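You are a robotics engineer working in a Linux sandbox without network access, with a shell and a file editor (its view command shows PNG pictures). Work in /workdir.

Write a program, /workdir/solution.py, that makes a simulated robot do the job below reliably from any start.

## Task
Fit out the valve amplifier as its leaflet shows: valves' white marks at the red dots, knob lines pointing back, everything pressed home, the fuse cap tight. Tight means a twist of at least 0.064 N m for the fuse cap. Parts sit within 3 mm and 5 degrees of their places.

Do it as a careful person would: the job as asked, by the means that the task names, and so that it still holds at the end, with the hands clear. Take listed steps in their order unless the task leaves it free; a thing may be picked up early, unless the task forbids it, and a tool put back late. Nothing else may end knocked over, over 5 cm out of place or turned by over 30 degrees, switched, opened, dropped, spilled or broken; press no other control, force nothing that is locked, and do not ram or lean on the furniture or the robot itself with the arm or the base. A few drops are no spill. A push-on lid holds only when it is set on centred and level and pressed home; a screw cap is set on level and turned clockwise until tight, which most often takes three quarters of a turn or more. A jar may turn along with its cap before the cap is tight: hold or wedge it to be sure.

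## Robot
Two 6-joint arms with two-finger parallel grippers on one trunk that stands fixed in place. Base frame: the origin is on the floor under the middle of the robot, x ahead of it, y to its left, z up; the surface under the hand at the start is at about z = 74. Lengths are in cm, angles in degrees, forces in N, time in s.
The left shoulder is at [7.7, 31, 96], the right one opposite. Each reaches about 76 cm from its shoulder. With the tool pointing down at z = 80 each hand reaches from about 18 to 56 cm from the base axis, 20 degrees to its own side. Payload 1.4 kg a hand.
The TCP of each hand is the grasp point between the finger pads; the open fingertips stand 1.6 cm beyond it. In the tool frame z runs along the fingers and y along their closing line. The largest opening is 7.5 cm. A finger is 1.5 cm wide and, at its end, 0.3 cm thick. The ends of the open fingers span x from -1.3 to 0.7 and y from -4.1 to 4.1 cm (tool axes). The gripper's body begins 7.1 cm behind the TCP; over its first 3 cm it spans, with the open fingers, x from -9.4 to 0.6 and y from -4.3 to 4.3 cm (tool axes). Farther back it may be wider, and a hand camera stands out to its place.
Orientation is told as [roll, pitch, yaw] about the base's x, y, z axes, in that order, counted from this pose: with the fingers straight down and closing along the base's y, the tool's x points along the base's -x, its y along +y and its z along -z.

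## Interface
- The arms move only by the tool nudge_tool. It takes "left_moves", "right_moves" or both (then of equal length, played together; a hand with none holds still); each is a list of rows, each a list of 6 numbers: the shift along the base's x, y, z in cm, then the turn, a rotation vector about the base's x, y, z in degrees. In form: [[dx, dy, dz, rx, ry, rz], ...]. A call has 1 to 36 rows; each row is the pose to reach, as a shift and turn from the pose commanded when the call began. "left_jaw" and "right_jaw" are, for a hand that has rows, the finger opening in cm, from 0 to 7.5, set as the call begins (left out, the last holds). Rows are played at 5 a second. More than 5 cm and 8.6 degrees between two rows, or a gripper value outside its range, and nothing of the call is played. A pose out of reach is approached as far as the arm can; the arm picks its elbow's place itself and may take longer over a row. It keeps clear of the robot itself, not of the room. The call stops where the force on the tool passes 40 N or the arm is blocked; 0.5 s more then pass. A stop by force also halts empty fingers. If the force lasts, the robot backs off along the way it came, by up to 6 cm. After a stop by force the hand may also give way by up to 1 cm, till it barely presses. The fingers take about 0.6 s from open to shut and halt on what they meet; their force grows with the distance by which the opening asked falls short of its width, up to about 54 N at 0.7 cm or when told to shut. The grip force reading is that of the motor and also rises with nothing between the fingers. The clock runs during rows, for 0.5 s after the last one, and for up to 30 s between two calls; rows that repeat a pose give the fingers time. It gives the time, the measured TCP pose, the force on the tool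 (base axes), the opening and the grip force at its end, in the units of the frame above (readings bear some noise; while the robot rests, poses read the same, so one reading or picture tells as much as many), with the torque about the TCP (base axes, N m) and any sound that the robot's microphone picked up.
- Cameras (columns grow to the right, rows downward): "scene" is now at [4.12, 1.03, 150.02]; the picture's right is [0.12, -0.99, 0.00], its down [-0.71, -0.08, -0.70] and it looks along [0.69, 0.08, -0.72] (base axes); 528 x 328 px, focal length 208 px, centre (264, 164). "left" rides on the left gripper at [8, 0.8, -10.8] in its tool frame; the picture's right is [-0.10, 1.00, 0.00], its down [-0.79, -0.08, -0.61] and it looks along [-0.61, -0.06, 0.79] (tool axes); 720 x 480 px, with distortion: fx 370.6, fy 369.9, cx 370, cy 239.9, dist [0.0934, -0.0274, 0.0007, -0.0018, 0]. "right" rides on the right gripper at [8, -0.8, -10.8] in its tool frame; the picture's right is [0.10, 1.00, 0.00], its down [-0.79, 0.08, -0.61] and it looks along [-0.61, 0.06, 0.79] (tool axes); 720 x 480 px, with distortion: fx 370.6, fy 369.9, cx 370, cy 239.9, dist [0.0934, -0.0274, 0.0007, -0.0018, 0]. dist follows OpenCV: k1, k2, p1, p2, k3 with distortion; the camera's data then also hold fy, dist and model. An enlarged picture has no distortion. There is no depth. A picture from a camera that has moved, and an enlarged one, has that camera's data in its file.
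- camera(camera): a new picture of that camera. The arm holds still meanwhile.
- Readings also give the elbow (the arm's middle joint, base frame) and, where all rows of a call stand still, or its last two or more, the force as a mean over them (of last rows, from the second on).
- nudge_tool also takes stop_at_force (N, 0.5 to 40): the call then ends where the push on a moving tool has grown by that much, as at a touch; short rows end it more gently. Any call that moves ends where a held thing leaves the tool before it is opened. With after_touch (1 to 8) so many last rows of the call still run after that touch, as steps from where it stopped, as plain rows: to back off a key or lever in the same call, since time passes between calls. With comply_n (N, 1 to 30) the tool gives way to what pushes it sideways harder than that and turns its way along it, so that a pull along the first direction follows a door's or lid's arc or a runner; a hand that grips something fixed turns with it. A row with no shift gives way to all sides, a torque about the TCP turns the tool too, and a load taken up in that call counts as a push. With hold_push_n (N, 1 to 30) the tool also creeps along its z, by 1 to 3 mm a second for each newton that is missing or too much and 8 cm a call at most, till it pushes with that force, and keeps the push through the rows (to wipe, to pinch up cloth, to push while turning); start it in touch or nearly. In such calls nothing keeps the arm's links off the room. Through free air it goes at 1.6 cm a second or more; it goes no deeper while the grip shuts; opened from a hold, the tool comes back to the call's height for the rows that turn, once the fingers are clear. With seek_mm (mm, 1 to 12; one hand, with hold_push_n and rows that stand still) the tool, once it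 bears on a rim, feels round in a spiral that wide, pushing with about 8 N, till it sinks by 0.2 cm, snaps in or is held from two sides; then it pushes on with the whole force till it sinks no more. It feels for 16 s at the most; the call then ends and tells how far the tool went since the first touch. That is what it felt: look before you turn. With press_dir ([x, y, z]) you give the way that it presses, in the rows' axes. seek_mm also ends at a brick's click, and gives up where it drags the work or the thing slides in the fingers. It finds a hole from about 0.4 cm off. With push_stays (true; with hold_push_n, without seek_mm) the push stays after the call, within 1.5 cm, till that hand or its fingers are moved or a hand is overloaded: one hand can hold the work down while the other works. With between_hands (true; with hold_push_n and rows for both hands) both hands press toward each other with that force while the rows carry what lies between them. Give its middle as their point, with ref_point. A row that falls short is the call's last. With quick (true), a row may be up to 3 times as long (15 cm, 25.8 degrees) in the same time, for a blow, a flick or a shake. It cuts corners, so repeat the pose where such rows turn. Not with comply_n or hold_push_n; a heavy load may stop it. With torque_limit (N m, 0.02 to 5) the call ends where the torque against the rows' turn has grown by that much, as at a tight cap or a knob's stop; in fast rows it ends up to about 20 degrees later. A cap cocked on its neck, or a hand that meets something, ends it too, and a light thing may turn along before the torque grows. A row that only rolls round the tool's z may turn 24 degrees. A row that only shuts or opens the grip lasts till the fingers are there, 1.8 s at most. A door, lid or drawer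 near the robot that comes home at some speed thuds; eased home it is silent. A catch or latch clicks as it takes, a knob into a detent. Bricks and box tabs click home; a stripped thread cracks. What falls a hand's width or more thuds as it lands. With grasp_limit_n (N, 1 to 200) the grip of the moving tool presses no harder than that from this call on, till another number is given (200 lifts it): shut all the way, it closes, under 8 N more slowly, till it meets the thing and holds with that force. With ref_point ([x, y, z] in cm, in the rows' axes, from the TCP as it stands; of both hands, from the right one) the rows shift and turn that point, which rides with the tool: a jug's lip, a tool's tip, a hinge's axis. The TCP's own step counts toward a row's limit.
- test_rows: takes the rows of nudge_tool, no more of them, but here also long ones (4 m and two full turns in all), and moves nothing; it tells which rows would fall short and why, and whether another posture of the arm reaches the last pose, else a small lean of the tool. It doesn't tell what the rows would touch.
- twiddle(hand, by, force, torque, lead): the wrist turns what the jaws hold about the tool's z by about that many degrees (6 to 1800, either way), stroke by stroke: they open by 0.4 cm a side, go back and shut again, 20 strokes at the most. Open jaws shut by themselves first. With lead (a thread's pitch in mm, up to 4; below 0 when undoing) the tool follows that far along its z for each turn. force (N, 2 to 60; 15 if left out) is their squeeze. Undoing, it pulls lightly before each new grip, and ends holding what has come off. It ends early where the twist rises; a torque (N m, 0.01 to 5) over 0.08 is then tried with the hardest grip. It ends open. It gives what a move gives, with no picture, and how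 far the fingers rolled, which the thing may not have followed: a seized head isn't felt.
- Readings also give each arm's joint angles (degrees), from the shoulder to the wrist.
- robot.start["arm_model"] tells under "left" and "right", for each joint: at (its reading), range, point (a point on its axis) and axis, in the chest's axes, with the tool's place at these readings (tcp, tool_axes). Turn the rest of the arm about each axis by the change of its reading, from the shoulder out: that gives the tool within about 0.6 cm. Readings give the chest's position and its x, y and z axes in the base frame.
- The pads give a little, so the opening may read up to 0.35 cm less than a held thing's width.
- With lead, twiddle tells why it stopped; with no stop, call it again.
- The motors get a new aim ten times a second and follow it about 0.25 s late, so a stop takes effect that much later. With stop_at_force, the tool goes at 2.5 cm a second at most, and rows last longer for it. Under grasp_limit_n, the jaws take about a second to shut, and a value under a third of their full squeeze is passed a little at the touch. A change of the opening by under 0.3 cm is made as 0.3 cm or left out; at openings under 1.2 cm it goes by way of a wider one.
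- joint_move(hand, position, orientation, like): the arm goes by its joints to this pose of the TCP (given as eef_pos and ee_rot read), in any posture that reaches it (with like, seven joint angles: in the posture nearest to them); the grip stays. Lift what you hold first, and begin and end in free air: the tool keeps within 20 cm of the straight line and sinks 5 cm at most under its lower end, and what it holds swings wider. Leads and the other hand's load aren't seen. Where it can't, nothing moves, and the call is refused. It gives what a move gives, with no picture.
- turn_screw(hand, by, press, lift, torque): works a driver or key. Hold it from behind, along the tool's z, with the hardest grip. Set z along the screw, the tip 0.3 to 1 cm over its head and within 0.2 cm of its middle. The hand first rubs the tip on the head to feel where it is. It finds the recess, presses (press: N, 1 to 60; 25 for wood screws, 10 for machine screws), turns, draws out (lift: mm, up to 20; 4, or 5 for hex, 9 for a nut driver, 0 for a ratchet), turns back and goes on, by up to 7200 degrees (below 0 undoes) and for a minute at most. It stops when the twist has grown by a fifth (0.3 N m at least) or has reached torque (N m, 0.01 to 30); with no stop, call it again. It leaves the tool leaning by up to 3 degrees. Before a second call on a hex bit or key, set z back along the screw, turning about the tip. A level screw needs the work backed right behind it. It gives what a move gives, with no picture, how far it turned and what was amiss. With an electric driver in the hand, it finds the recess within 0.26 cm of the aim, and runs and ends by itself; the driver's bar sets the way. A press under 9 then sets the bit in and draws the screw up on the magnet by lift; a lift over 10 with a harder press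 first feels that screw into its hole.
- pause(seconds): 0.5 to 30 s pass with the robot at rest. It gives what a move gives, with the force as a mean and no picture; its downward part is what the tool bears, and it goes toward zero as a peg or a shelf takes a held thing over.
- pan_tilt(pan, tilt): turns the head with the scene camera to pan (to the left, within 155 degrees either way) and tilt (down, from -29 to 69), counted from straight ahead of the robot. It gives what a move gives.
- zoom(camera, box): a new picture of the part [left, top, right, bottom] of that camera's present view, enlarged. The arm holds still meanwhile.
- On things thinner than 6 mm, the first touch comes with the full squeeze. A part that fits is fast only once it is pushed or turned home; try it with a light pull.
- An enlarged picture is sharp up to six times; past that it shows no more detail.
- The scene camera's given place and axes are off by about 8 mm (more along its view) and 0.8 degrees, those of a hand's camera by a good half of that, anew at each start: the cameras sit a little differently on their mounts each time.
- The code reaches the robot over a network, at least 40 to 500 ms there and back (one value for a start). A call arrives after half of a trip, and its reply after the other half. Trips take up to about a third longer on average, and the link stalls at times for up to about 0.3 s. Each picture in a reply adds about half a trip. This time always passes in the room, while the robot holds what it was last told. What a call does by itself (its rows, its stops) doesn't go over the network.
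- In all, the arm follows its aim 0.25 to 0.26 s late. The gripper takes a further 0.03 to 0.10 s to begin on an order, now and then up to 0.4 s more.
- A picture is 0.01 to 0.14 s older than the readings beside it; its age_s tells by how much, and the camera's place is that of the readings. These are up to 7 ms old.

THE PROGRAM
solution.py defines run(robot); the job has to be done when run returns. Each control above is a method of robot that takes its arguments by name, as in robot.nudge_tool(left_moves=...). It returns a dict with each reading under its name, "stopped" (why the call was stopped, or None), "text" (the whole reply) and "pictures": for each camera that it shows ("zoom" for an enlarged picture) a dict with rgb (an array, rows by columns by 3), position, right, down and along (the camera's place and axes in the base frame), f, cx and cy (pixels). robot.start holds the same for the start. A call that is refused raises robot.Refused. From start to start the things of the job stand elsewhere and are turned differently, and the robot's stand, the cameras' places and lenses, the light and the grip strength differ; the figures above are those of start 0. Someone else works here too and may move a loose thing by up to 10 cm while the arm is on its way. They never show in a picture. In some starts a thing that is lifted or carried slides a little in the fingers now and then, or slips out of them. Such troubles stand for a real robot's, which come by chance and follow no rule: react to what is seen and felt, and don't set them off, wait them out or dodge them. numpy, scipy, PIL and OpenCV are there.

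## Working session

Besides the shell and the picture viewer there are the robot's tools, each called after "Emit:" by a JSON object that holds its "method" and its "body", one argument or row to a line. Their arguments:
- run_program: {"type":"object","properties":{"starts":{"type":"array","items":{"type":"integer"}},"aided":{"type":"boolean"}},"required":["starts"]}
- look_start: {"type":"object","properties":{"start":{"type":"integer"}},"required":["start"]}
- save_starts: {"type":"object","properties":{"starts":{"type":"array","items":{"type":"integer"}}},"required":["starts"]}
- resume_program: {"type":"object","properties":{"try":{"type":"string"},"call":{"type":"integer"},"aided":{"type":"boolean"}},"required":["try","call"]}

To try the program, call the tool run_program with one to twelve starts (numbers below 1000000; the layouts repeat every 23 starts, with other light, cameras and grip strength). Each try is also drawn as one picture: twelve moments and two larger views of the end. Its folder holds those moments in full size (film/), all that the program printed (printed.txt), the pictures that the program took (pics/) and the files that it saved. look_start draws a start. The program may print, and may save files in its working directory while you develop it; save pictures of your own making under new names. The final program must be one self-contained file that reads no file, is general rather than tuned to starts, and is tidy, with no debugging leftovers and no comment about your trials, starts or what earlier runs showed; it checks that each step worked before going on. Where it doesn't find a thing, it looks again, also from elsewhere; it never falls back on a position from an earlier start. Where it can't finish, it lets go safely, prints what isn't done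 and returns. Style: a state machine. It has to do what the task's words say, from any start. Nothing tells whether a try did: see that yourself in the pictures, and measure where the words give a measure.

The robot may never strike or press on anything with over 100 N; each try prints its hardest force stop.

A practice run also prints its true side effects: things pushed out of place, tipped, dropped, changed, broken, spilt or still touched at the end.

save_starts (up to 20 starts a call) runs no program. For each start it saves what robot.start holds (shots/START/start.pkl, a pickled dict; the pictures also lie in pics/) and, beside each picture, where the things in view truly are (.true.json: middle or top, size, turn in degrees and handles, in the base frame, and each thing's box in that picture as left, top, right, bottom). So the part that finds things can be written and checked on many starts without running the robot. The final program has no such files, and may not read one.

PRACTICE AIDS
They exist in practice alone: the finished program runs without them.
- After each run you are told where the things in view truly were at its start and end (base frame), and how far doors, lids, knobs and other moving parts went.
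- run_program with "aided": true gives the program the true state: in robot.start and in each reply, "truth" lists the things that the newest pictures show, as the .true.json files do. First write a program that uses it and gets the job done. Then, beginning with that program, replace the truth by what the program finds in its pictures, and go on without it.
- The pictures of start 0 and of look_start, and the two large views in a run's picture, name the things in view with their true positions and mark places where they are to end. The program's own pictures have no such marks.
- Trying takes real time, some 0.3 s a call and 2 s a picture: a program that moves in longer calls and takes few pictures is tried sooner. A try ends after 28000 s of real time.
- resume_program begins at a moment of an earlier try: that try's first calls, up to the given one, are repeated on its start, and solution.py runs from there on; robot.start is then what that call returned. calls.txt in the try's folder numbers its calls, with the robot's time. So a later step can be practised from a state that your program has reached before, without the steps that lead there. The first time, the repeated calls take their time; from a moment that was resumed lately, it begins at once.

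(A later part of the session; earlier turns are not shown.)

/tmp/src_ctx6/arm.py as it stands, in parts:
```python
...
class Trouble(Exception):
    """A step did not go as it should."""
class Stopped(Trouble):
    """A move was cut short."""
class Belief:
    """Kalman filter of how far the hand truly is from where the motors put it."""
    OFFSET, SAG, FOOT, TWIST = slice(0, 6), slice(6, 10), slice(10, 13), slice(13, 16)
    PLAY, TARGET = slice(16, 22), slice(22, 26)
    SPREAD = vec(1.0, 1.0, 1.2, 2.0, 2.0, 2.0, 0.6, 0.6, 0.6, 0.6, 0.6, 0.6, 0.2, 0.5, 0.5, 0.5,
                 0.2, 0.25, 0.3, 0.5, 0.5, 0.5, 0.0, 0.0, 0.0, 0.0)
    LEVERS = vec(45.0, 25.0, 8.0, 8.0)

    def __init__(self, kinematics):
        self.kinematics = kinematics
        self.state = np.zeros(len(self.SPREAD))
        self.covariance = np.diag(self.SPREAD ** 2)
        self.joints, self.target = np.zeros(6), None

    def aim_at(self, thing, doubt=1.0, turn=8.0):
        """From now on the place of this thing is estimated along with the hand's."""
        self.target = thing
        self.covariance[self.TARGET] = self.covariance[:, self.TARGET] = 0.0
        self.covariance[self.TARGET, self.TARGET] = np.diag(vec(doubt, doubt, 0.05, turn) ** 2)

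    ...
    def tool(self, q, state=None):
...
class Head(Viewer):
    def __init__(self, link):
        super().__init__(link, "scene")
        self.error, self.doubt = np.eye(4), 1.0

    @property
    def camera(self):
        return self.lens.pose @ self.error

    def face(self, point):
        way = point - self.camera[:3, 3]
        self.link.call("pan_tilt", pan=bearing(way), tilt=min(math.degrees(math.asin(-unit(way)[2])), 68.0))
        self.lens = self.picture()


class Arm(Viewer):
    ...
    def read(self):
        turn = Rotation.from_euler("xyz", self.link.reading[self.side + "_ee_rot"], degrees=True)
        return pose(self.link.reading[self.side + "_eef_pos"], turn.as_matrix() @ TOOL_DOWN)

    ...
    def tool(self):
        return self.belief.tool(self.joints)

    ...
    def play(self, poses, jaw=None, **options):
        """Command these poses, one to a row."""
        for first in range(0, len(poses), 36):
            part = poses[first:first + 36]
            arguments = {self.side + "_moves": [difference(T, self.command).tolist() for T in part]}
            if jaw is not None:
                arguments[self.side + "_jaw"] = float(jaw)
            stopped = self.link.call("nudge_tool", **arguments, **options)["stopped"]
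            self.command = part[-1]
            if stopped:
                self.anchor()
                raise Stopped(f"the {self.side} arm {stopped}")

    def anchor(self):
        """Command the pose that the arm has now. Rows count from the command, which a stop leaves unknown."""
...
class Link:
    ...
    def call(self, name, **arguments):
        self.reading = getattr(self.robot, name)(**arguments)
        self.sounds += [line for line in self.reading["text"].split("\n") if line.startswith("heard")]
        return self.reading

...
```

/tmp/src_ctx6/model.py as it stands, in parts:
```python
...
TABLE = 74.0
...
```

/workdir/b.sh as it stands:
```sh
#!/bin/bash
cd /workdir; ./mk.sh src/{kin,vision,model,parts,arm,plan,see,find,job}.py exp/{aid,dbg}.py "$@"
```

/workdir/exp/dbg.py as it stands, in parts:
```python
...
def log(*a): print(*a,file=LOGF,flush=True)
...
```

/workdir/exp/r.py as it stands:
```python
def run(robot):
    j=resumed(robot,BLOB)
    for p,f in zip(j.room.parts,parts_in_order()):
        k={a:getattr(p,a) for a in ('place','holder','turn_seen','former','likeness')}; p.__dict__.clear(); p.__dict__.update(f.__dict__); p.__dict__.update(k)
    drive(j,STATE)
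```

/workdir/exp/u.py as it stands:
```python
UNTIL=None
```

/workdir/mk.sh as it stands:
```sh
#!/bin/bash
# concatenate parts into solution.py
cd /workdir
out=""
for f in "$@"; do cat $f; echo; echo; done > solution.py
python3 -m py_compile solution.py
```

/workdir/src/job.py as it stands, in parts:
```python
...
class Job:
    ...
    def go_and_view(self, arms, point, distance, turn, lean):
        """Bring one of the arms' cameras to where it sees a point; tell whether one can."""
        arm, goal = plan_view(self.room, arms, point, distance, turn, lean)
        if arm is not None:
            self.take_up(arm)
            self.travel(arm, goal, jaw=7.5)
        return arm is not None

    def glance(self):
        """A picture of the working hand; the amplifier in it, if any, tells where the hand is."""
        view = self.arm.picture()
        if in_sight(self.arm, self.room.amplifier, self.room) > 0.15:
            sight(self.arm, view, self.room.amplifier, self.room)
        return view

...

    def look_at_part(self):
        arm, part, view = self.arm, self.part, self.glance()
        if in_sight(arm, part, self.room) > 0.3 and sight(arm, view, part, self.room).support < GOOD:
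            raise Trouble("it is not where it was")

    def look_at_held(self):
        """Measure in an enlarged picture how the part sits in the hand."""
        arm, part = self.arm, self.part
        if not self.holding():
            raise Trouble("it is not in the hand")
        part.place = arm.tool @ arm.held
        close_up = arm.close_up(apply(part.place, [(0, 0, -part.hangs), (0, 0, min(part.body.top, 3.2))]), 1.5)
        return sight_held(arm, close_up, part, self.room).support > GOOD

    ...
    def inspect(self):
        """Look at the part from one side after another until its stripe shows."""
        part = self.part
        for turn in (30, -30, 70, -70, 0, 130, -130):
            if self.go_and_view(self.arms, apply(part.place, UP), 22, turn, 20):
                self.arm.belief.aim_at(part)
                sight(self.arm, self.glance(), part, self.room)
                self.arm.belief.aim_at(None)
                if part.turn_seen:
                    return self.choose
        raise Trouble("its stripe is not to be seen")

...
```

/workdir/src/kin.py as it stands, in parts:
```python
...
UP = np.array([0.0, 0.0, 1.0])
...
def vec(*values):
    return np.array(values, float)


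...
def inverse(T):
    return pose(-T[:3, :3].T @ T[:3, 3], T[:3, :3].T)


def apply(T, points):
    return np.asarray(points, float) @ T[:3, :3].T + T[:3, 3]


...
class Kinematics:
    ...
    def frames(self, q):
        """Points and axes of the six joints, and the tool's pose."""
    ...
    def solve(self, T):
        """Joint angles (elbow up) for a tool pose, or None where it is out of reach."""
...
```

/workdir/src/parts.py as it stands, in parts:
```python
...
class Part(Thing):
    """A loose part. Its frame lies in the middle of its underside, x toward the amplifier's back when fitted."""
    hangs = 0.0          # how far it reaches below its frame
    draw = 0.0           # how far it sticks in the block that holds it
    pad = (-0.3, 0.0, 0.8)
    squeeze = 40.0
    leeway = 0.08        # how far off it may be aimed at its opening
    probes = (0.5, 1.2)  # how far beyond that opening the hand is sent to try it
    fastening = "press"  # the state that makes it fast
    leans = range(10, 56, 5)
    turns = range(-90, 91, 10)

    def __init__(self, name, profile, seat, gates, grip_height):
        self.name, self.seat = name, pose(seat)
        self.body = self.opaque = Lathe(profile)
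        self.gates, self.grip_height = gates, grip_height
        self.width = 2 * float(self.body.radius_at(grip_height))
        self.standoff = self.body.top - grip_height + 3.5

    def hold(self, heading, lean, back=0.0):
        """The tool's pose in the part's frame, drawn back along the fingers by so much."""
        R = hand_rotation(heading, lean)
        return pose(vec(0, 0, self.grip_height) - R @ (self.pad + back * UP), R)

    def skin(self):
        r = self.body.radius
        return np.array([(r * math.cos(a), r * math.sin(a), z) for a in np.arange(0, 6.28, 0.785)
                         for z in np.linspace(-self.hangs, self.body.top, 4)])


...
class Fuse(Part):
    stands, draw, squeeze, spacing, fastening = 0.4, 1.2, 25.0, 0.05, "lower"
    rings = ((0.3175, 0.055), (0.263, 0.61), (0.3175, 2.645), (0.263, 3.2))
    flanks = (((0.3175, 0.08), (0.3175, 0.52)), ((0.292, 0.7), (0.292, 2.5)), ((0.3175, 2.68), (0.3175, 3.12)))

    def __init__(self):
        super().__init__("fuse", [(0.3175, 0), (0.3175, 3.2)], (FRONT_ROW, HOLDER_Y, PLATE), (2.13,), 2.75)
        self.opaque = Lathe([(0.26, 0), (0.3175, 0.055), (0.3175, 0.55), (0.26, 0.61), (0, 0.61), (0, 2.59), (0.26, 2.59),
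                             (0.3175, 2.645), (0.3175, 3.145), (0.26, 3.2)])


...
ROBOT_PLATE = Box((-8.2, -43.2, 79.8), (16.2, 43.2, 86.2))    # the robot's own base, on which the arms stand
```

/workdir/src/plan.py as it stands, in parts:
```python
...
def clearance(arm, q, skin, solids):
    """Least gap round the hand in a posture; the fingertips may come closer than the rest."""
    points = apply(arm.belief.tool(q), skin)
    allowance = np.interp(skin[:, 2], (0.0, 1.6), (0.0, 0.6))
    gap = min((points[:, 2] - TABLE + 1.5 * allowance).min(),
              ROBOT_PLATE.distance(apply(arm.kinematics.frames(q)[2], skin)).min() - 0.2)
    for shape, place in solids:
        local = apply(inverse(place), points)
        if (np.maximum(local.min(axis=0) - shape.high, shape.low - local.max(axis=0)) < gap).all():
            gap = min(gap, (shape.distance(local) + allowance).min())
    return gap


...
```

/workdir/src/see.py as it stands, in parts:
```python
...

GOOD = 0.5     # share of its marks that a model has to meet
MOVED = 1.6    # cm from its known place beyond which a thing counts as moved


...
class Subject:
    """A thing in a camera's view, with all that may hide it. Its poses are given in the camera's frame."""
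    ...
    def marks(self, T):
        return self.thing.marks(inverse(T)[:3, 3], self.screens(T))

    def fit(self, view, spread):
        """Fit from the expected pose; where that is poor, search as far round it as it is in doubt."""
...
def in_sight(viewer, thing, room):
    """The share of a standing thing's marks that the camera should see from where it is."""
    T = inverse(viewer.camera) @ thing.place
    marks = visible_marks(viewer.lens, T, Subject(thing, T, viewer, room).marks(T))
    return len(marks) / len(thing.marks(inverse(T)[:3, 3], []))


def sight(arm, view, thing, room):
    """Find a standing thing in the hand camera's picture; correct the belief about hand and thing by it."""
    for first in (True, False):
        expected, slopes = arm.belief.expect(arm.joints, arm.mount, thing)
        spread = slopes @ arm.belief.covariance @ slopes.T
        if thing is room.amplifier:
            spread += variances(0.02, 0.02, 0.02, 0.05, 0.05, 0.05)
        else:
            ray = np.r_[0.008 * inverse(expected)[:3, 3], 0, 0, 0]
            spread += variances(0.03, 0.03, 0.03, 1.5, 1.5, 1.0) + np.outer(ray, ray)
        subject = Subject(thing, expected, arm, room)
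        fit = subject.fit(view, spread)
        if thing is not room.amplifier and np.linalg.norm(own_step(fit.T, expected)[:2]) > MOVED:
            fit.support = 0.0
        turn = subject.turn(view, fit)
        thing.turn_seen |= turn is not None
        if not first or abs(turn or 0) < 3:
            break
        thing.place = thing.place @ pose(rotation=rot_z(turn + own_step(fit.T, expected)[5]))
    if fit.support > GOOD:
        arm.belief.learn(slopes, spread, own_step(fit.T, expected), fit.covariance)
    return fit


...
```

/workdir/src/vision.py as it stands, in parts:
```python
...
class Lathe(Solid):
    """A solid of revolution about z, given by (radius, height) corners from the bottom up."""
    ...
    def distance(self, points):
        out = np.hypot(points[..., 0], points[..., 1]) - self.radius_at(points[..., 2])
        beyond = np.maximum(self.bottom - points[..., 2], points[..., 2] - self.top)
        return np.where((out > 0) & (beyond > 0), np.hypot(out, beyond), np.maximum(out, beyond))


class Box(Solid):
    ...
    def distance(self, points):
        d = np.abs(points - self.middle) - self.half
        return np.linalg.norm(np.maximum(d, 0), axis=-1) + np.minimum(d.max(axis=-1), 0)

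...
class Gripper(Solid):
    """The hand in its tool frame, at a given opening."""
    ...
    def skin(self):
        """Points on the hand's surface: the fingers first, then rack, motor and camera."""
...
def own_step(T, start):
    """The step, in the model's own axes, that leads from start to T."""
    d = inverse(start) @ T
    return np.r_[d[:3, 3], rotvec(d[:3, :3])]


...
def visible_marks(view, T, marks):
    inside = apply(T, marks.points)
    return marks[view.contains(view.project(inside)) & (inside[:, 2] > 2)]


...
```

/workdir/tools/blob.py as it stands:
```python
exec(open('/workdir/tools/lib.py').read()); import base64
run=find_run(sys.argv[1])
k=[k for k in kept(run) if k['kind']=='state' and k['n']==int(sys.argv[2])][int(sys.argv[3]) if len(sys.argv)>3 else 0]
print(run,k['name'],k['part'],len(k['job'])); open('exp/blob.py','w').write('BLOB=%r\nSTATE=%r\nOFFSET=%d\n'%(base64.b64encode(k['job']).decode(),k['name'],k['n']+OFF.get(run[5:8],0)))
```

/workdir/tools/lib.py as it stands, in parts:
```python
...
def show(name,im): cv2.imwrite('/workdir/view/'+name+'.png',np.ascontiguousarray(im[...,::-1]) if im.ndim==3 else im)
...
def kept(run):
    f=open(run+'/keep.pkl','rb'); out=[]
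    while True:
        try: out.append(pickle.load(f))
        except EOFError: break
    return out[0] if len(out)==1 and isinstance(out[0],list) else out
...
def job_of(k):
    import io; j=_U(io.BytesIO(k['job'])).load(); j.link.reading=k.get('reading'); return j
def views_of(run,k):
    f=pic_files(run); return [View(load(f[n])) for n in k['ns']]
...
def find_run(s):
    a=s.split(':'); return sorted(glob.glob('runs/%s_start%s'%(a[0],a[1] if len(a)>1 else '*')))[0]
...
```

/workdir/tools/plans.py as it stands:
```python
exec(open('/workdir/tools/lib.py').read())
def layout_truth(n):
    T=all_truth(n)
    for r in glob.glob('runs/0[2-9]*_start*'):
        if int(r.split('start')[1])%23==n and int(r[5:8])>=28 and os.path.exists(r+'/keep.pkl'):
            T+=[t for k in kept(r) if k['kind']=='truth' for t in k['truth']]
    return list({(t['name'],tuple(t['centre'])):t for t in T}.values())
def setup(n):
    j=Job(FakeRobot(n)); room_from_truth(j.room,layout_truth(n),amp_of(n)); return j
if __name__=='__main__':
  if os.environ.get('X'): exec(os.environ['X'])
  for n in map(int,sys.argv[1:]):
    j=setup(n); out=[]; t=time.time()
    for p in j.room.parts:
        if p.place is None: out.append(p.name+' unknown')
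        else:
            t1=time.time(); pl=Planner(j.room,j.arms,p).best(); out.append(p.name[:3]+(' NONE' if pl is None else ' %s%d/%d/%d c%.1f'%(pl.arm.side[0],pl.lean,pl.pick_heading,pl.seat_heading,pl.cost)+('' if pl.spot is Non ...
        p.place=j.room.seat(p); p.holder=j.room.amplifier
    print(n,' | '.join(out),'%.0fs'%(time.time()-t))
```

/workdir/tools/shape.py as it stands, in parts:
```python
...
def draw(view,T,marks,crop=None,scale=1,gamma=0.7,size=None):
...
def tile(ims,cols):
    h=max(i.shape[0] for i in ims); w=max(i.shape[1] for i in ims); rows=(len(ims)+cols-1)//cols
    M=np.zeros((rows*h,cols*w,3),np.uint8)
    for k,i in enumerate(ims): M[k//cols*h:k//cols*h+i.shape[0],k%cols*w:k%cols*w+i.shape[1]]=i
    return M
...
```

```bash
cd /workdir; cat > tools/brief.sh <<'EOF'
#!/bin/bash
# brief.sh RUNDIR [pattern]
grep -E "height|^\[.*(approach|inspect|recover|set_aside)|TROUBLE|Traceback|heard|stopped|seated|short${2:+|$2}" $1/log.txt | sed -e 's/ tr=\[[^]]*\]//; s/stopped in row [0-9]* ([a-z]* hand): //; s/; the commanded pose is now the measured one//; s/ cpu=[0-9]*//; s/  */ /g; s/ off=\[[^]]*\] Fz/ Fz/' | cut -c1-${W:-150}
EOF
tools/brief.sh runs/032_start41 | head -48; grep -n -A14 "approach fuse" runs/032_start41/log.txt | head -50 | cut -c1-200; grep "measure fuse" runs/032_start41/log.txt | head
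```

```text
 #39 nudge13 t=45 p=[20.02 22.85 93.83] Fz=1 Mz=-0.01 o=7.5/0.1 left hand out of reach, approached as far as the arm can: row 11 (row 11: the arm woul
[42] inspect rectifier t=45 
[72] approach rectifier t=80 ('left', 35, 0, 0, 1.2, None)
 #97 height 0.70 read 0.65 at 5.0 N T(43.1, 33.1, 85.2)/45/2
 #99 nudge11 t=119 Fz=21 Mz=-0.02 o=3.69/33.7 T(42.9, 33.2, 84.6)/45/0 heard: snap
 #106 seated rectifier 0.59/178 off=[-0.02 -0.1 0.08 0.47 0.06 -0. ] T(42.9, 33.2, 84.6)/45/0
[112] approach output R t=135 ('left', 25, -10, -10, 0.9, None)
 #139 height 0.75 read 0.70 at 5.0 N T(39.1, 37.3, 85.5)/45/3
 #141 nudge9 t=178 Fz=21 Mz=-0.07 o=3.65/33.8 T(38.8, 37.3, 84.9)/45/0 heard: snap
 #148 seated output R 0.76/295 off=[ 0.02 0.05 0.07 0.02 -0.18 -0. ] T(38.8, 37.3, 84.9)/45/0
[154] approach output L t=194 ('left', 40, 0, 0, 2.2, None)
 #179 height 0.72 read 0.72 at 3.0 N T(34.8, 41.3, 85.5)/45/1
 #181 nudge13 t=234 Fz=19 Mz=-0.05 o=3.71/34.5 T(34.6, 41.3, 84.9)/45/1 heard: snap
 #188 seated output L 0.71/125 off=[-0.01 -0.03 -0.01 0.48 -0.09 0. ] T(34.7, 41.3, 84.9)/45/1
[194] approach driver t=250 ('left', 30, -30, -30, 1.4, None)
 #217 height 0.66 read 0.75 at 3.0 N T(30.5, 45.8, 84.6)/45/2
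 #219 nudge10 t=288 Fz=19 Mz=-0.06 o=2.74/33.9 T(30.4, 45.7, 83.9)/45/0 heard: snap
 #226 seated driver 0.74/302 off=[-0.04 -0.01 0.03 0.01 -0.2 -0.54] T(30.4, 45.7, 83.9)/45/0
[232] approach shield t=304 ('left', 30, 0, 0, 0.7, None)
 #259 height 8.28 read 8.24 at 1.25 N T(30.3, 45.7, 92.2)/66/4
 #269 height 1.83 read 1.75 at 3.0 N T(30.5, 45.8, 85.9)/70/5
 #283 height 1.77 read 1.73 at 3.0 N T(30.4, 45.7, 85.8)/72/2
 #292 height 1.08 read 1.05 at 1.25 N T(30.4, 45.7, 85.1)/73/2
 #294 nudge11 t=367 Fz=17 Mz=-0.04 o=3.89/32.8 T(30.4, 45.7, 84.0)/72/0 heard: snap
 #301 seated shield 0.86/153 off=[0.06 0.05 0.04 0.06 0.04 0. ] T(30.4, 45.7, 84.0)/72/0
[307] approach fuse t=382 ('left', 25, 75, -10, 2.1, None)
TROUBLE approach fuse Trouble('it is not where it was')
[309] recover fuse t=384 
[319] approach fuse t=395 ('left', 25, 75, -10, 2.1, None)
TROUBLE approach fuse Trouble('it is not where it was')
[321] recover fuse t=398 
[331] approach fuse t=409 ('left', 25, 75, -10, 2.1, None)
TROUBLE approach fuse Trouble('it is not where it was')
[333] recover fuse t=411 
[343] approach fuse t=422 ('left', 25, 75, -10, 2.1, None)
TROUBLE approach fuse Trouble('it is not where it was')
[345] recover fuse t=424 
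[355] approach fuse t=436 ('left', 25, 75, -10, 2.1, None)
TROUBLE approach fuse Trouble('it is not where it was')
[357] recover fuse t=438 
[367] approach fuse t=449 ('left', 25, 75, -10, 2.1, None)
TROUBLE approach fuse Trouble('it is not where it was')
[369] recover fuse t=452 
[379] approach fuse t=463 ('left', 25, 75, -10, 2.1, None)
TROUBLE approach fuse Trouble('it is not where it was')
[381] recover fuse t=465 
395:[307] approach fuse t=382 cpu=50 ('left', 25, 75, -10, 2.1, None)
396-   #308 nudge8 t=384 p=[21.15 52.72 83.98] tr=[ 0.46 -0.34  0.25 -0.29  0.24  0.5 ] Fz=-0 Mz=-0.01 o=2.09/0.0  
397-  #309 sight fuse 0.37/133 dtool=[-0.    0.    0.    0.    0.01 -0.  ] at=[21.41 56.21 74.4 ] 14 d=[0. 0. 0. 0.]   0.3s
398:TROUBLE approach fuse Trouble('it is not where it was')
399-[309] recover fuse t=384 cpu=50 
400-   #310 joint0 t=386 p=[21.11 52.72 83.95] tr=[ 0.06  0.01 -0.09  0.07 -0.01 -0.04] Fz=0 Mz=-0.01 o=2.09/0.0 T(19.3, 57.1, 76.0)/13/0 
401-   #311 joint0 t=387 p=[21.12 52.71 83.95] tr=[ 0.04 -0.   -0.08  0.07 -0.02 -0.06] Fz=1 Mz=0.02 o=2.09/0.2 T(19.3, 57.1, 76.0)/13/0 
402-[311] survey fuse t=387 cpu=50 
403-   #312 nudge8 t=389 p=[10.97 57.15 98.98] tr=[-0.15  0.61 -0.46  0.24 -0.19  0.02] Fz=-1 Mz=0.02 o=2.09/0.1 T(19.3, 57.1, 76.0)/13/0 
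404-   #313 pan_t0 t=390 p=[10.97 57.16 98.99] tr=[-0.15  0.59 -0.41  0.21 -0.19  0.03] Fz=-2 Mz=-0.04 o=2.09/0.0 T(19.3, 57.1, 76.0)/13/0 
405-  #315 outlook scene eye=[  2.79   5.43 148.38]
406-  #316 measure fuse block guess=[20.88 55.24] -> [21.4  56.18] 13 s=0.95/167 like=1.00 0.3s
407-  #317 measure fuse guess=[21.4  56.18] -> [21.37 56.22] 13 s=0.69/133 like=0.00 0.2s
408-  #317 measure fuse guess=[21.4  56.18] -> [21.37 56.22] 13 s=0.69/133 like=0.00 0.2s
409-[317] search fuse t=390 cpu=52 
410-[317] choose fuse t=390 cpu=52 
411-   #318 joint0 t=395 p=[10.98 57.18 99.  ] tr=[-0.06 -0.02  0.04  0.01 -0.09 -0.06] Fz=1 Mz=-0.02 o=2.09/0.1 T(19.3, 57.1, 76.0)/13/0 
412-   #319 joint0 t=395 p=[10.98 57.18 99.  ] tr=[-0.06 -0.02  0.04  0.01 -0.09 -0.06] Fz=-1 Mz=0.0 o=2.09/0.1 T(19.3, 57.1, 76.0)/13/0 
413:[319] approach fuse t=395 cpu=53 ('left', 25, 75, -10, 2.1, None)
414-   #320 nudge8 t=398 p=[21.36 52.65 84.03] tr=[-0.05 -0.6   0.69 -0.71  0.05  0.05] Fz=-1 Mz=-0.02 o=2.09/0.0 T(19.3, 57.1, 76.0)/13/0 
415-  #321 sight fuse 0.00/132 dtool=[-0.  0.  0.  0.  0. -0.] at=[21.4  56.18 74.4 ] 13 d=[0. 0. 0. 0.] T(19.3, 57.1, 76.0)/13/0  0.3s
416:TROUBLE approach fuse Trouble('it is not where it was')
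417-[321] recover fuse t=398 cpu=54 
418-   #322 joint0 t=399 p=[21.32 52.63 83.99] tr=[ 0.09 -0.04 -0.06  0.02  0.08  0.07] Fz=-0 Mz=0.0 o=2.09/0.1 T(19.3, 57.1, 76.0)/13/0 
419-   #323 joint0 t=400 p=[21.32 52.63 83.99] tr=[ 0.09 -0.04 -0.06  0.02  0.08  0.07] Fz=0 Mz=0.01 o=2.09/0.0 T(19.3, 57.1, 76.0)/13/0 
420-[323] survey fuse t=400 cpu=54 
421-   #324 nudge8 t=402 p=[10.89 57.   99.01] tr=[ 0.05  0.6  -0.41 -0.19 -0.    0.02] Fz=-2 Mz=0.03 o=2.09/0.0 T(19.3, 57.1, 76.0)/13/0 
422-   #325 pan_t0 t=404 p=[10.9  57.01 99.01] tr=[ 0.03  0.57 -0.38 -0.19 -0.    0.01] Fz=-0 Mz=0.01 o=2.09/0.0 T(19.3, 57.1, 76.0)/13/0 
423-  #327 outlook scene eye=[  2.79   5.43 148.38]
424-  #328 measure fuse block guess=[20.88 55.24] -> [21.4  56.19] 14 s=0.95/167 like=1.00 0.4s
425-  #329 measure fuse guess=[21.4  56.19] -> [21.37 56.2 ] 14 s=0.70/133 like=0.00 0.1s
426-  #329 measure fuse guess=[21.4  56.19] -> [21.37 56.2 ] 14 s=0.70/133 like=0.00 0.1s
427-[329] search fuse t=404 cpu=56 
428-[329] choose fuse t=404 cpu=56 
429-   #330 joint0 t=408 p=[10.92 57.03 99.03] tr=[-0.06 -0.02  0.07 -0.02 -0.09 -0.06] Fz=-0 Mz=0.02 o=2.09/0.1 T(19.3, 57.1, 76.0)/13/0 
430-   #331 joint0 t=409 p=[10.91 57.03 99.03] tr=[-0.01 -0.05  0.1  -0.05  0.   -0.01] Fz=-1 Mz=0.03 o=2.09/0.0 T(19.3, 57.1, 76.0)/13/0 
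431:[331] approach fuse t=409 cpu=57 ('left', 25, 75, -10, 2.1, None)
432-   #332 nudge8 t=411 p=[21.33 52.72 84.02] tr=[ 0.38 -0.6   0.67 -0.56  0.62  0.45] Fz=0 Mz=0.02 o=2.09/0.1 T(19.3, 57.1, 76.0)/13/0 
433-  #333 sight fuse 0.41/133 dtool=[-0.  0.  0.  0.  0. -0.] at=[21.4  56.19 74.4 ] 14 d=[0. 0. 0. 0.] T(19.3, 57.1, 76.0)/13/0  0.3s
434:TROUBLE approach fuse Trouble('it is not where it was')
435-[333] recover fuse t=411 cpu=58 
436-   #334 joint0 t=412 p=[21.31 52.73 84.01] tr=[ 0.09  0.03 -0.07  0.11  0.11  0.1 ] Fz=-0 Mz=0.04 o=2.09/0.0 T(19.3, 57.1, 76.0)/13/0 
437-   #335 joint0 t=413 p=[21.32 52.73 84.01] tr=[ 0.03 -0.02 -0.01  0.04  0.01  0.03] Fz=0 Mz=0.03 o=2.09/0.1 T(19.3, 57.1, 76.0)/13/0 
438-[335] survey fuse t=413 cpu=58 
439-   #336 nudge8 t=416 p=[11.09 57.25 99.02] tr=[-0.28  0.32 -0.03  0.09 -0.19 -0.5 ] Fz=-1 Mz=0.03 o=2.09/0.0 T(19.3, 57.1, 76.0)/13/0 
440-   #337 pan_t0 t=417 p=[11.09 57.25 99.02] tr=[-0.28  0.32 -0.03  0.09 -0.19 -0.5 ] Fz=-1 Mz=0.01 o=2.09/0.1 T(19.3, 57.1, 76.0)/13/0 
441-  #339 outlook scene eye=[  2.79   5.43 148.38]
442-  #340 measure fuse block guess=[20.88 55.24] -> [21.4  56.18] 13 s=0.94/167 like=1.00 0.3s
443-  #341 measure fuse guess=[21.4  56.18] -> [21.37 56.19] 13 s=0.76/133 like=0.00 0.0s
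444-  #341 measure fuse guess=[21.4  56.18] -> [21.37 56.19] 13 s=0.76/133 like=0.00 0.0s
  #15 measure fuse block guess=[21.56 56.39] -> [21.41 56.21] 14 s=0.96/167 like=1.00 0.0s
  #16 measure fuse guess=[21.41 56.21] -> [21.4  56.22] 14 s=0.69/133 like=0.00 0.2s
  #16 measure fuse guess=[21.41 56.21] -> [21.4  56.22] 14 s=0.69/133 like=0.00 0.2s
  #19 measure fuse cap guess=[29.19 51.23] -> [29.47 51.81] 45 s=0.94/107 like=1.00 0.1s
  #316 measure fuse block guess=[20.88 55.24] -> [21.4  56.18] 13 s=0.95/167 like=1.00 0.3s
  #317 measure fuse guess=[21.4  56.18] -> [21.37 56.22] 13 s=0.69/133 like=0.00 0.2s
  #317 measure fuse guess=[21.4  56.18] -> [21.37 56.22] 13 s=0.69/133 like=0.00 0.2s
  #328 measure fuse block guess=[20.88 55.24] -> [21.4  56.19] 14 s=0.95/167 like=1.00 0.4s
  #329 measure fuse guess=[21.4  56.19] -> [21.37 56.2 ] 14 s=0.70/133 like=0.00 0.1s
  #329 measure fuse guess=[21.4  56.19] -> [21.37 56.2 ] 14 s=0.70/133 like=0.00 0.1s
```

```bash
cd /workdir && cat > tools/fit.py <<'EOF'
exec(open('/workdir/tools/lib.py').read())
# usage: fit.py run n... : draws the kept fits whose last picture is call n (green fit; exp=1: expected pose)
run=find_run(sys.argv[1]); ims=[]; want=[int(a) for a in sys.argv[2:] if a.isdigit()]; names=[a for a in sys.argv[2:] if not a.isdigit()]
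for k in kept(run):
    if 'ns' in k and (k['ns'][-1] in want or not want) and (not names or any(n in k['name'] for n in names)) and k['count']>0:
        j=job_of(k); arm=j.arms[k['side']=='right']; thing=[t for t in [j.room.amplifier]+j.room.parts+j.room.blocks if t.name==k['name']][0]
        T=inverse(arm.camera)@thing.place if 'exp' in os.environ else k['T']
        v=views_of(run,k)[-1]; m=Subject(thing,T,arm,j.room).marks(T)
        im=draw(v,T,visible_marks(v,T,m),crop=int(os.environ.get('crop',45)),size=(440,360)); cv2.putText(im,'%d %s %.2f'%(k['ns'][-1],k['name'],k['support']),(3,12),0,.45,(255,255,0),1); ims.append(im)
show('a',tile(ims[:16],min(len(ims),3 if len(ims)<10 else 4)))
EOF
exp=1 crop=90 python3 tools/fit.py 032:41 309 321 106 ; sed -n 1,75p runs/032_start41/log.txt | grep -v "measure\|joint0" | cut -c1-330 | tail -42
```

```text
[0] prepare None t=0 cpu=1 
[0] find_amplifier None t=0 cpu=1 
  #4 outlook scene eye=[  0.12   5.89 148.41]
  #8 outlook scene eye=[  1.36   5.05 148.7 ]
[9] survey None t=9 cpu=3 
  #12 outlook scene eye=[  2.76   5.48 148.38]
[22] search None t=11 cpu=11 
[22] search None t=11 cpu=11 
   #25 nudge14 t=27 p=[30.62 30.81 99.17] tr=[ 0.37 -0.21 -0.16  0.02  0.37  0.29] Fz=1 Mz=0.0 o=7.5/0.0  
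  #26 sight amplifier 0.93/380 dtool=[ 1.73 -0.77  0.1   0.08 -1.13 -3.01]   0.8s
   #27 nudge5 t=30 p=[33.64 33.23 88.18] tr=[ 0.49 -0.4   0.55 -0.28  0.49  0.61] Fz=0 Mz=0.03 o=7.5/0.1  
  #28 sight amplifier 0.92/356 dtool=[ 0.01 -0.29 -0.04  0.22  0.27 -0.18]   0.1s
   #29 nudge10 t=33 p=[54.9  21.77 90.77] tr=[ 0.16  0.98 -0.78  0.19 -0.33 -0.16] Fz=-1 Mz=0.0 o=7.5/0.1  
  #30 outlook left eye=[45.32 17.06 98.  ]
[31] search None t=33 cpu=13 
[31] search None t=33 cpu=13 
[31] search None t=33 cpu=14 
   #34 nudge10 t=39 p=[41.37 44.09 91.46] tr=[-0.26 -0.6   0.36 -0.35 -0.33 -0.17] Fz=1 Mz=0.03 o=7.5/0.0  
  #35 outlook left eye=[ 34.44  38.18 100.58]
[36] search None t=39 cpu=14 
   #39 nudge13 t=45 p=[20.02 22.85 93.83] tr=[ 3.25 -5.91  5.37  1.63 -0.52  7.21] Fz=1 Mz=-0.01 o=7.5/0.1   left hand out of reach, approached as far as the arm can: row 11 (row 11: the arm would meet the robot's body; short by 1.3 cm and 2.0 degrees)
  #40 sight amplifier 0.79/255 dtool=[ 0.38 -0.1  -0.13  0.05 -0.7  -0.08]   0.7s
  #40 outlook left eye=[ 18.75  15.3  104.09]
[42] search None t=45 cpu=16 
[42] choose None t=45 cpu=16 
[42] inspect rectifier t=45 cpu=16 
   #45 nudge15 t=52 p=[59.28 26.54 85.65] tr=[-0.1   0.96 -1.24  0.18  0.4  -0.27] Fz=-1 Mz=0.03 o=7.5/0.0 T(62.6, 28.9, 79.6)/-4/0 
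  #46 sight rectifier 0.79/108 dtool=[-0.08  0.06 -0.07  0.08  0.25  0.02] at=[64.81 27.99 76.  ] 16 d=[-0.01 -0.31 -0.   -0.03] T(62.6, 28.9, 79.6)/-4/0  0.4s
   #49 nudge2 t=56 p=[59.47 26.35 85.77] tr=[ 0.03  0.74 -0.65  0.02  0.46  0.11] Fz=-1 Mz=-0.03 o=7.5/0.0 T(62.6, 28.9, 79.6)/-4/0 
  #50 sight rectifier 0.76/103 dtool=[0.   0.03 0.02 0.02 0.01 0.02] at=[64.76 27.73 76.  ] 16 d=[-0.05 -0.26 -0.   -0.  ] T(62.6, 28.9, 79.6)/-4/0  0.4s
```

View /workdir/view/a.png

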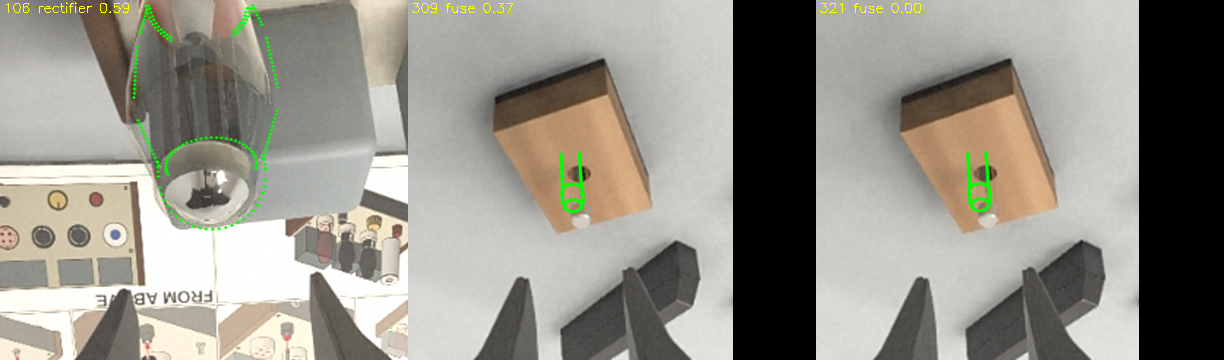

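```bash
cd /workdir && python3 - <<'EOF'
exec(open('tools/lib.py').read())
K=kept('runs/032_start41')
k=[k for k in K if k.get('ns')==[40]][0]; j=job_of(k); a=j.arms[0]; print(a.joints, k['reading']['left_joint angles'], a.kinematics.solve(a.command), k['reading']['left_elbow'])
for q in (a.joints,a.kinematics.solve(a.command)):
    pts,ax,T=a.kinematics.frames(q); skin=Gripper(7.5).skin(); P=apply(T,skin)
    d=np.hypot(*(P[:,:2]-a.kinematics.foot[:2]).T); print('foot',d.min(),P[d.argmin()],skin[d.argmin()])
    for i in (1,2):
        s,e=pts[i],pts[i+1]; t=np.clip((P-s)@(e-s)/((e-s)@(e-s)),0,1); d=np.linalg.norm(P-s-t[:,None]*(e-s),axis=1); print('link',i,d.min(),P[d.argmin()],skin[d.argmin()],t[d.argmin()])
print(k['reading']['text'][:900])
for k in K:
    if k['kind']=='state' and k['name']=='approach': j=job_of(k); print(k['n'],j.arms[0].belief.state[:16])
EOF
grep -n "^39 " runs/032_start41/calls.txt | cut -c1-300
```

```text
[  8.7  -33.22 137.88  75.46  90.79  98.  ] [8.7, -33.2, 0.0, 137.9, 75.4, 90.8, 97.9] [ 11.95 -39.14 143.24  77.09  90.27 105.21] [-6.3, 31.9, 118.1]
foot 6.275831461347274 [ 12.28  30.09 102.17] [-6.23  6.35 -8.5 ]
link 1 4.8916893743992 [12.28 30.12 98.28] [-6.21  6.35 -4.62] 0.0
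link 2 3.123014410873026 [ 15.4   28.04 114.64] [ -4.4   3.2 -21. ] 0.8760654540156321
foot 3.500762165581518 [ 9.5  29.88 97.73] [-6.71  6.35 -5.31]
link 1 1.8853660879238747 [ 9.51 29.39 97.03] [-6.21  6.35 -4.62] 0.0
link 2 3.11245908744624 [ 13.08  27.62 113.33] [ -4.4   3.2 -21. ] 0.8758976101382809
time: 44.8
left_eef_pos: [18.55, 23.9, 93.58]
left_ee_rot: [0.0, -0.8, 89.3]
left_wrist_force: [2.5, 1.9, 0.8]
left_torque: [0.0, -0.02, -0.01]
left_opening: 7.5
left_finger_force: 0.1
left_joint angles: [8.7, -33.2, 0.0, 137.9, 75.4, 90.8, 97.9]
left_elbow: [-6.3, 31.9, 118.1]
left hand out of reach, approached as far as the arm can: row 11 (row 11: the arm would meet the robot's body; short by 1.3 cm and 2.0 degrees)
right_eef_pos: [30.59, -30.23, 88.41]
right_ee_rot: [-0.4, -0.1, 0.0]
right_wrist_force: [0.3, 0.1, -0.3]
right_torque: [0.01, 0.01, 0.01]
right_opening: 7.5
right_finger_force: 0.0
right_joint angles: [-0.3, 8.0, 0.0, 118.4, 53.6, 90.4, -0.2]
right_elbow: [11.71, -30.0, 122.1]
left joints allow a turn about the tool's z of: [230.0, 0.0]
chest position: [-0.0, -0.0, 95.98]
chest axes: [[1.0, 0.0, 0.0], [0.0, 1.0, 0.0], [0.0, 0.0, 1.0]]
head pan, tilt: [43.1, 56.7]
72 [ 0.43  0.26 -0.28 -1.42  0.06 -2.33  0.09  0.06 -0.24 -0.12  1.19 -0.95 -0.02  0.01  0.19  0.2 ]
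112 [ 0.43  0.24 -0.36 -1.34  0.17 -2.36  0.06  0.05 -0.3  -0.03  1.19 -0.96 -0.06 -0.03  0.17  0.21]
154 [ 0.37  0.15 -0.29 -1.34  0.09 -2.43  0.03  0.02 -0.32 -0.05  1.2  -0.97 -0.04 -0.07  0.12  0.24]
194 [ 0.32  0.07 -0.26 -1.32  0.05 -2.48  0.   -0.02 -0.31 -0.12  1.23 -0.99 -0.04 -0.03  0.1   0.24]
232 [ 0.25  0.08 -0.33 -1.21 -0.08 -2.49  0.03 -0.02 -0.39 -0.07  1.23 -0.99 -0.07 -0.08 -0.01  0.27]
307 [ 0.3   0.14 -0.36 -1.19 -0.11 -2.41  0.04 -0.01 -0.41 -0.05  1.22 -0.96 -0.08 -0.07 -0.01  0.27]
319 [ 0.3   0.14 -0.36 -1.19 -0.11 -2.41  0.04 -0.01 -0.41 -0.05  1.22 -0.96 -0.08 -0.07 -0.01  0.27]
331 [ 0.3   0.14 -0.36 -1.19 -0.11 -2.41  0.04 -0.01 -0.41 -0.05  1.22 -0.96 -0.08 -0.07 -0.01  0.27]
343 [ 0.3   0.14 -0.36 -1.19 -0.11 -2.41  0.04 -0.01 -0.41 -0.05  1.22 -0.96 -0.08 -0.07 -0.01  0.27]
355 [ 0.3   0.14 -0.36 -1.19 -0.11 -2.41  0.04 -0.01 -0.41 -0.05  1.22 -0.96 -0.08 -0.07 -0.01  0.27]
367 [ 0.3   0.14 -0.36 -1.19 -0.11 -2.41  0.04 -0.01 -0.41 -0.05  1.22 -0.96 -0.08 -0.07 -0.01  0.27]
379 [ 0.3   0.14 -0.36 -1.19 -0.11 -2.41  0.04 -0.01 -0.41 -0.05  1.22 -0.96 -0.08 -0.07 -0.01  0.27]
39:39 44.8 s nudge_tool
```

```bash
cd /workdir && cat > tools/ed.py <<'EOF'
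class F:
    def __init__(s,p): s.p='/workdir/'+p; s.s=open(s.p).read()
    def rep(s,a,b):
        assert a in s.s,'missing: '+a
        s.s=s.s.replace(a,b); open(s.p,'w').write(s.s); return s
    def between(s,a,b,new):
        i=s.s.index(a); k=s.s.index(b,i) if b else len(s.s); s.s=s.s[:i]+new+s.s[k:]; open(s.p,'w').write(s.s); return s
EOF
python3 - <<'EOF'
exec(open('/workdir/tools/ed.py').read())
f=F('src/arm.py')
f.rep("SPREAD = vec(1.0, 1.0, 1.2, 2.0, 2.0, 2.0, 0.6, 0.6, 0.6, 0.6, 0.6, 0.6, 0.2,","SPREAD = vec(1.3, 1.0, 1.2, 2.0, 2.0, 2.0, 0.6, 0.6, 0.6, 0.6, 1.2, 1.2, 0.2,")
f.rep("def aim_at(self, thing, doubt=1.0, turn=8.0):","def aim_at(self, thing):").rep("vec(doubt, doubt, 0.05, turn) ** 2","vec(0.5, 0.5, 0.05, 8.0) ** 2")
f.rep('''            stopped = self.link.call("nudge_tool", **arguments, **options)["stopped"]
            self.command = part[-1]
            if stopped:
                self.anchor()
                raise Stopped(f"the {self.side} arm {stopped}")
''','''            reply = self.link.call("nudge_tool", **arguments, **options)
            self.command = part[-1]
            if reply["stopped"] or "out of reach" in reply["text"]:
                self.anchor()
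            if reply["stopped"]:
                raise Stopped(f"the {self.side} arm {reply['stopped']}")
''')
f=F('src/see.py')
f.rep('''        if thing is not room.amplifier and np.linalg.norm(own_step(fit.T, expected)[:2]) > MOVED:
            fit.support = 0.0
''','').rep("GOOD = 0.5     # share of its marks that a model has to meet\nMOVED = 1.6    # cm from its known place beyond which a thing counts as moved\n","GOOD = 0.5    # share of its marks that a model has to meet\n")
f=F('src/parts.py')
f.rep('''    leans = range(10, 56, 5)
''','''    faint = False        # whether it is better found by its block than by itself
    leans = range(10, 56, 5)
''').rep('''    stands, draw, squeeze, spacing, fastening = 0.4, 1.2, 25.0, 0.05, "lower"''','''    stands, draw, squeeze, spacing, fastening, faint = 0.4, 1.2, 25.0, 0.05, "lower", True''')
f.rep('''    def hold(self, heading''','''    @property
    def guide(self):
        """The thing that the hand steers by on its way to the part."""
        return self.holder if self.faint and self.holder is not None else self

    def hold(self, heading''')
f.s+="SHOULDER = Lathe([(4.3, -10.0), (4.3, -5.0), (6.2, -3.0), (6.2, 7.0)])    # an arm's first two joints, round its foot\n"; f.rep("SHOULDER","SHOULDER")
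f=F('src/plan.py')
f.rep('''    points = apply(arm.belief.tool(q), skin)
    allowance = np.interp(skin[:, 2], (0.0, 1.6), (0.0, 0.6))
    gap = min((points[:, 2] - TABLE + 1.5 * allowance).min(),
              ROBOT_PLATE.distance(apply(arm.kinematics.frames(q)[2], skin)).min() - 0.2)
''','''    points, as_read = apply(arm.belief.tool(q), skin), apply(arm.kinematics.frames(q)[2], skin)
    allowance = np.interp(skin[:, 2], (0.0, 1.6), (0.0, 0.6))
    gap = min((points[:, 2] - TABLE + 1.5 * allowance).min(), ROBOT_PLATE.distance(as_read).min() - 0.2,
              SHOULDER.distance(as_read - arm.kinematics.foot).min() - 0.2)
''')
f=F('src/job.py')
f.between("    def look_at_part(","    def look_at_held(",'''    def look_at_part(self):
        arm, part, guide, view = self.arm, self.part, self.part.guide, self.glance()
        within = inverse(guide.place) @ part.place
        if in_sight(arm, guide, self.room) > 0.25 and sight(arm, view, guide, self.room).support < GOOD:
            raise Trouble("it is not where it was")
        part.place = guide.place @ within

''')
f.rep('''        arm.belief.aim_at(part)
        self.look_at_part()''','''        arm.belief.aim_at(part.guide)
        self.look_at_part()''')
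f.rep('''        for turn in (30, -30, 70, -70, 0, 130, -130):
            if self.go_and_view(self.arms, apply(part.place, UP), 22, turn, 20):''','''        ahead = own_step(part.place, self.room.amplifier.place)[5]
        for turn in (-35, 35, -70, 70, 0, -130, 130):
            if self.go_and_view(self.arms, apply(part.place, UP), 22, ahead + turn, 20):''')
EOF
python3 tools/plans.py 10 11 13 18 21; python3 tools/blob.py 032:41 301 0; grep "^\[30[0-9]\]" runs/032_start41/log.txt
```

```text
10 rec l35/-10/-10 c1.1 | out l30/-20/-20 c1.1 | out l40/0/0 c2.3 | dri l35/-50/-50 c2.2 | shi l25/-15/0 c0.7 | fus l25/-15/-10 c2.0 | fus l35/-15/-20 c2.1 | sma l35/10/10 c2.5 | lar l-27/-120/-120 c3.4 SPOT [40.83 15.49] 0 (6s) 13s
11 rec r20/10/10 c0.7 | out r10/30/30 c1.7 | out r20/50/50 c1.2 | dri r30/20/20 c10.7 | shi r35/15/0 c1.5 | fus r25/0/0 c2.1 | fus r35/60/-10 c1.4 | sma r30/30/30 c2.7 | lar r30/0/0 c1.5 8s
13 rec l30/-20/-20 c0.7 | out l25/-20/-20 c1.2 | out l35/-10/-10 c1.3 | dri l30/-50/-50 c1.9 | shi l25/30/0 c0.7 | fus l25/-30/-10 c2.0 | fus l35/0/-20 c1.8 | sma l35/10/10 c2.3 | lar l-5/27/27 c2.4 SPOT [38.   12.66] -20 (10s) 18s
18 rec l35/0/0 c1.2 | out l25/-10/-10 c0.8 | out l40/0/0 c1.9 | dri l30/-30/-30 c1.3 | shi l25/-30/0 c0.7 | fus l25/30/-10 c2.1 | fus l40/-75/-20 c4.1 | sma l35/10/10 c2.5 | lar l-25/-150/-150 c6.1 SPOT [38.   12.66] 20 (10s) 19s
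21 rec r25/0/0 c0.5 | out r25/-10/-10 c0.8 | out r25/50/50 c1.1 | dri r20/-10/-10 c1.1 | shi r30/45/0 c1.5 | fus r30/0/0 c2.8 | fus r35/105/-10 c1.6 | sma r-10/-40/-40 c2.5 SPOT [38.12 -6.89] 0 (9s) | lar r30/0/0 c1.7 19s
runs/032_start41 survey shield 43134
[300] check shield t=375 cpu=48 
[301] survey shield t=375 cpu=49 
[305] search shield t=379 cpu=49 
[305] choose shield t=379 cpu=49 
[307] approach fuse t=382 cpu=50 ('left', 25, 75, -10, 2.1, None)
[309] recover fuse t=384 cpu=50 
```

```bash
cd /workdir && ./b.sh exp/blob.py exp/u.py exp/r.py
```

```text
(no output)
```

Emit:
{"method": "resume_program", "body": {
  "try": "032_start41",
  "call": 301,
  "aided": true
}}

```text
start 41: the program ran to its end; ended at 783 s after 260 calls; force stops 0; side effects: none; picture: runs/033_start41/film.png
truly, at the start (base frame, cm): small driver valve middle [57.6, 20.0, 79.0], turned -29.0 degrees; black output valve middle [55.7, 27.0, 79.9], turned -44.0 degrees; black output valve middle [64.5, 22.0, 79.9], turned -114.0 degrees; red rectifier valve middle [62.6, 28.9, 79.6], turned -94.0 degrees; valve shield middle [38.0, 63.4, 78.8], turned -20.0 degrees; large knob middle [19.8, 38.2, 74.9], turned 6.0 degrees; small knob middle [46.0, 13.2, 74.9], turned -64.0 degrees; valve amplifier middle [36.8, 39.6, 79.7], turned -45.0 degrees; black key middle [10.0, 58.1, 75.3], turned -44.0 degrees; black key middle [18.4, 66.5, 75.3], turned -43.0 degrees; amplifier leaflet middle [64.9, 51.9, 87.3], turned -53.0 degrees; valve block middle [60.1, 24.5, 75.0], turned -74.0 degrees; white f key middle [8.3, 63.4, 74.8], turned -46.0 degrees
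truly, at the end (base frame, cm): black output valve middle [38.8, 37.3, 84.9], turned -45.0 degrees; black output valve middle [34.7, 41.4, 84.9], turned -45.0 degrees; red rectifier valve middle [42.9, 33.2, 84.6], turned -45.0 degrees; valve shield middle [30.4, 45.7, 84.0], turned -18.0 degrees; fuse cap middle [38.5, 29.3, 81.6], turned 11.0 degrees; large knob middle [32.5, 35.4, 80.4], turned -45.0 degrees; small knob middle [28.2, 39.7, 80.5], turned -44.0 degrees; white f key middle [8.3, 63.4, 74.8], turned -46.0 degrees; white high c key middle [4.5, 67.2, 74.8], turned -46.0 degrees; fuse block middle [19.4, 57.1, 74.8], turned -76.0 degrees; white d key middle [0.6, 71.1, 74.8], turned -47.0 degrees; white a key middle [-3.2, 74.9, 74.8], turned -47.0 degrees; valve amplifier middle [36.8, 39.6, 79.7], turned -45.0 degrees
All parts are fitted.
```

```bash
cd /workdir; mkdir -p bak && cp -r src bak/src_033; tools/brief.sh runs/033_start41 "sight fuse block|^\[.*screw" | grep -v "^\[.*screw" | head -40; grep -c "screw" runs/033_start41/log.txt; grep -A1 "^\[.*screw" runs/033_start41/log.txt | grep -o "Mz=[-0-9.]*" | tr '\n' ' '
```

```text
[307] approach fuse t=382 ('left', 25, 75, -10, 2.1, None)
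 #309 sight fuse block 0.98/163 dtool=[-0.03 -0.22 -0.12 -0.47 0.02 -0.08] at=[21.18 56.57 74.01] 14 d=[-0.23 0.36 0.01 0.12] T(19.3, 57.1, 74.8)/13/0
 #312 sight fuse block 0.97/155 dtool=[ 0.05 -0.11 -0.06 -0.26 -0.12 -0.07] at=[21.1 56.57 74.01] 14 d=[-0.09 -0. 0. 0.09] T(19.3, 57.1, 74.8)/13/0 0.
 #316 sight fuse block 0.97/139 dtool=[ 0. -0.05 -0.04 -0.13 -0.01 -0.02] at=[21.07 56.55 74.01] 14 d=[-0.03 -0.02 0. 0.02] T(19.3, 57.1, 74.8)/13/0 0
 #330 height 1.65 read 1.64 at 1.25 N T(38.5, 29.3, 82.5)/-40/1
 #332 height 0.70 read 0.68 at 2.0 N T(38.6, 29.3, 81.6)/-41/0
 #337 seated fuse 0.82/94 off=[-0.02 -0.03 -0.02 -0.01 0.05 -0. ] T(38.6, 29.3, 80.8)/-41/0
[343] approach fuse cap t=427 ('left', 40, -75, -20, 3.3, None)
 #362 height 0.30 read 0.28 at 1.25 N T(38.5, 29.3, 81.9)/101/1
 #364 height 0.30 read 0.20 at 3.0 N T(38.5, 29.3, 81.9)/101/1
 #447 seated fuse cap 0.74/107 off=[ 0. -0.03 -0.02 0.23 0.11 -0.01] T(38.5, 29.3, 81.6)/101/0
[453] approach small knob t=630 ('left', 35, 10, 10, 2.2, None)
[457] approach small knob t=639 ('left', 35, 10, 10, 2.4, None)
[461] approach small knob t=644 ('left', 35, 10, 10, 2.2, None)
 #485 height 0.89 read 0.83 at 1.25 N T(28.1, 39.7, 81.4)/47/2
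 #487 nudge9 t=673 Fz=10 Mz=0.04 o=1.98/44.4 T(28.2, 39.7, 80.5)/46/0 left hand out of reach, approached as far as the arm can: row 2 (row 2: the arm 
 #495 seated small knob 0.84/202 off=[ 0.01 -0.03 0.09 -0.01 0.01 0.46] T(28.2, 39.7, 80.5)/46/0
[501] approach large knob t=694 ('left', -27.5, -153, -153, 5.3, array([40.32, 11.75]))
[513] set_aside large knob t=713 
[531] approach large knob t=741 ('left', 30, 0, 0, 1.8, None)
 #551 height 0.71 read 0.68 at 1.25 N T(32.5, 35.4, 81.2)/45/3
 #553 nudge9 t=772 Fz=19 Mz=0.03 o=2.75/44.6 T(32.5, 35.4, 80.4)/45/0 heard: snap
 #560 seated large knob 0.74/272 off=[-0.03 0.01 -0.02 0.1 -0.07 -0.02] T(32.5, 35.4, 80.4)/45/0
8
Mz=0.07 Mz=0.01 Mz=0.06 Mz=0.03 Mz=0.01 Mz=0.06 Mz=0.31 Mz=0.32 
```

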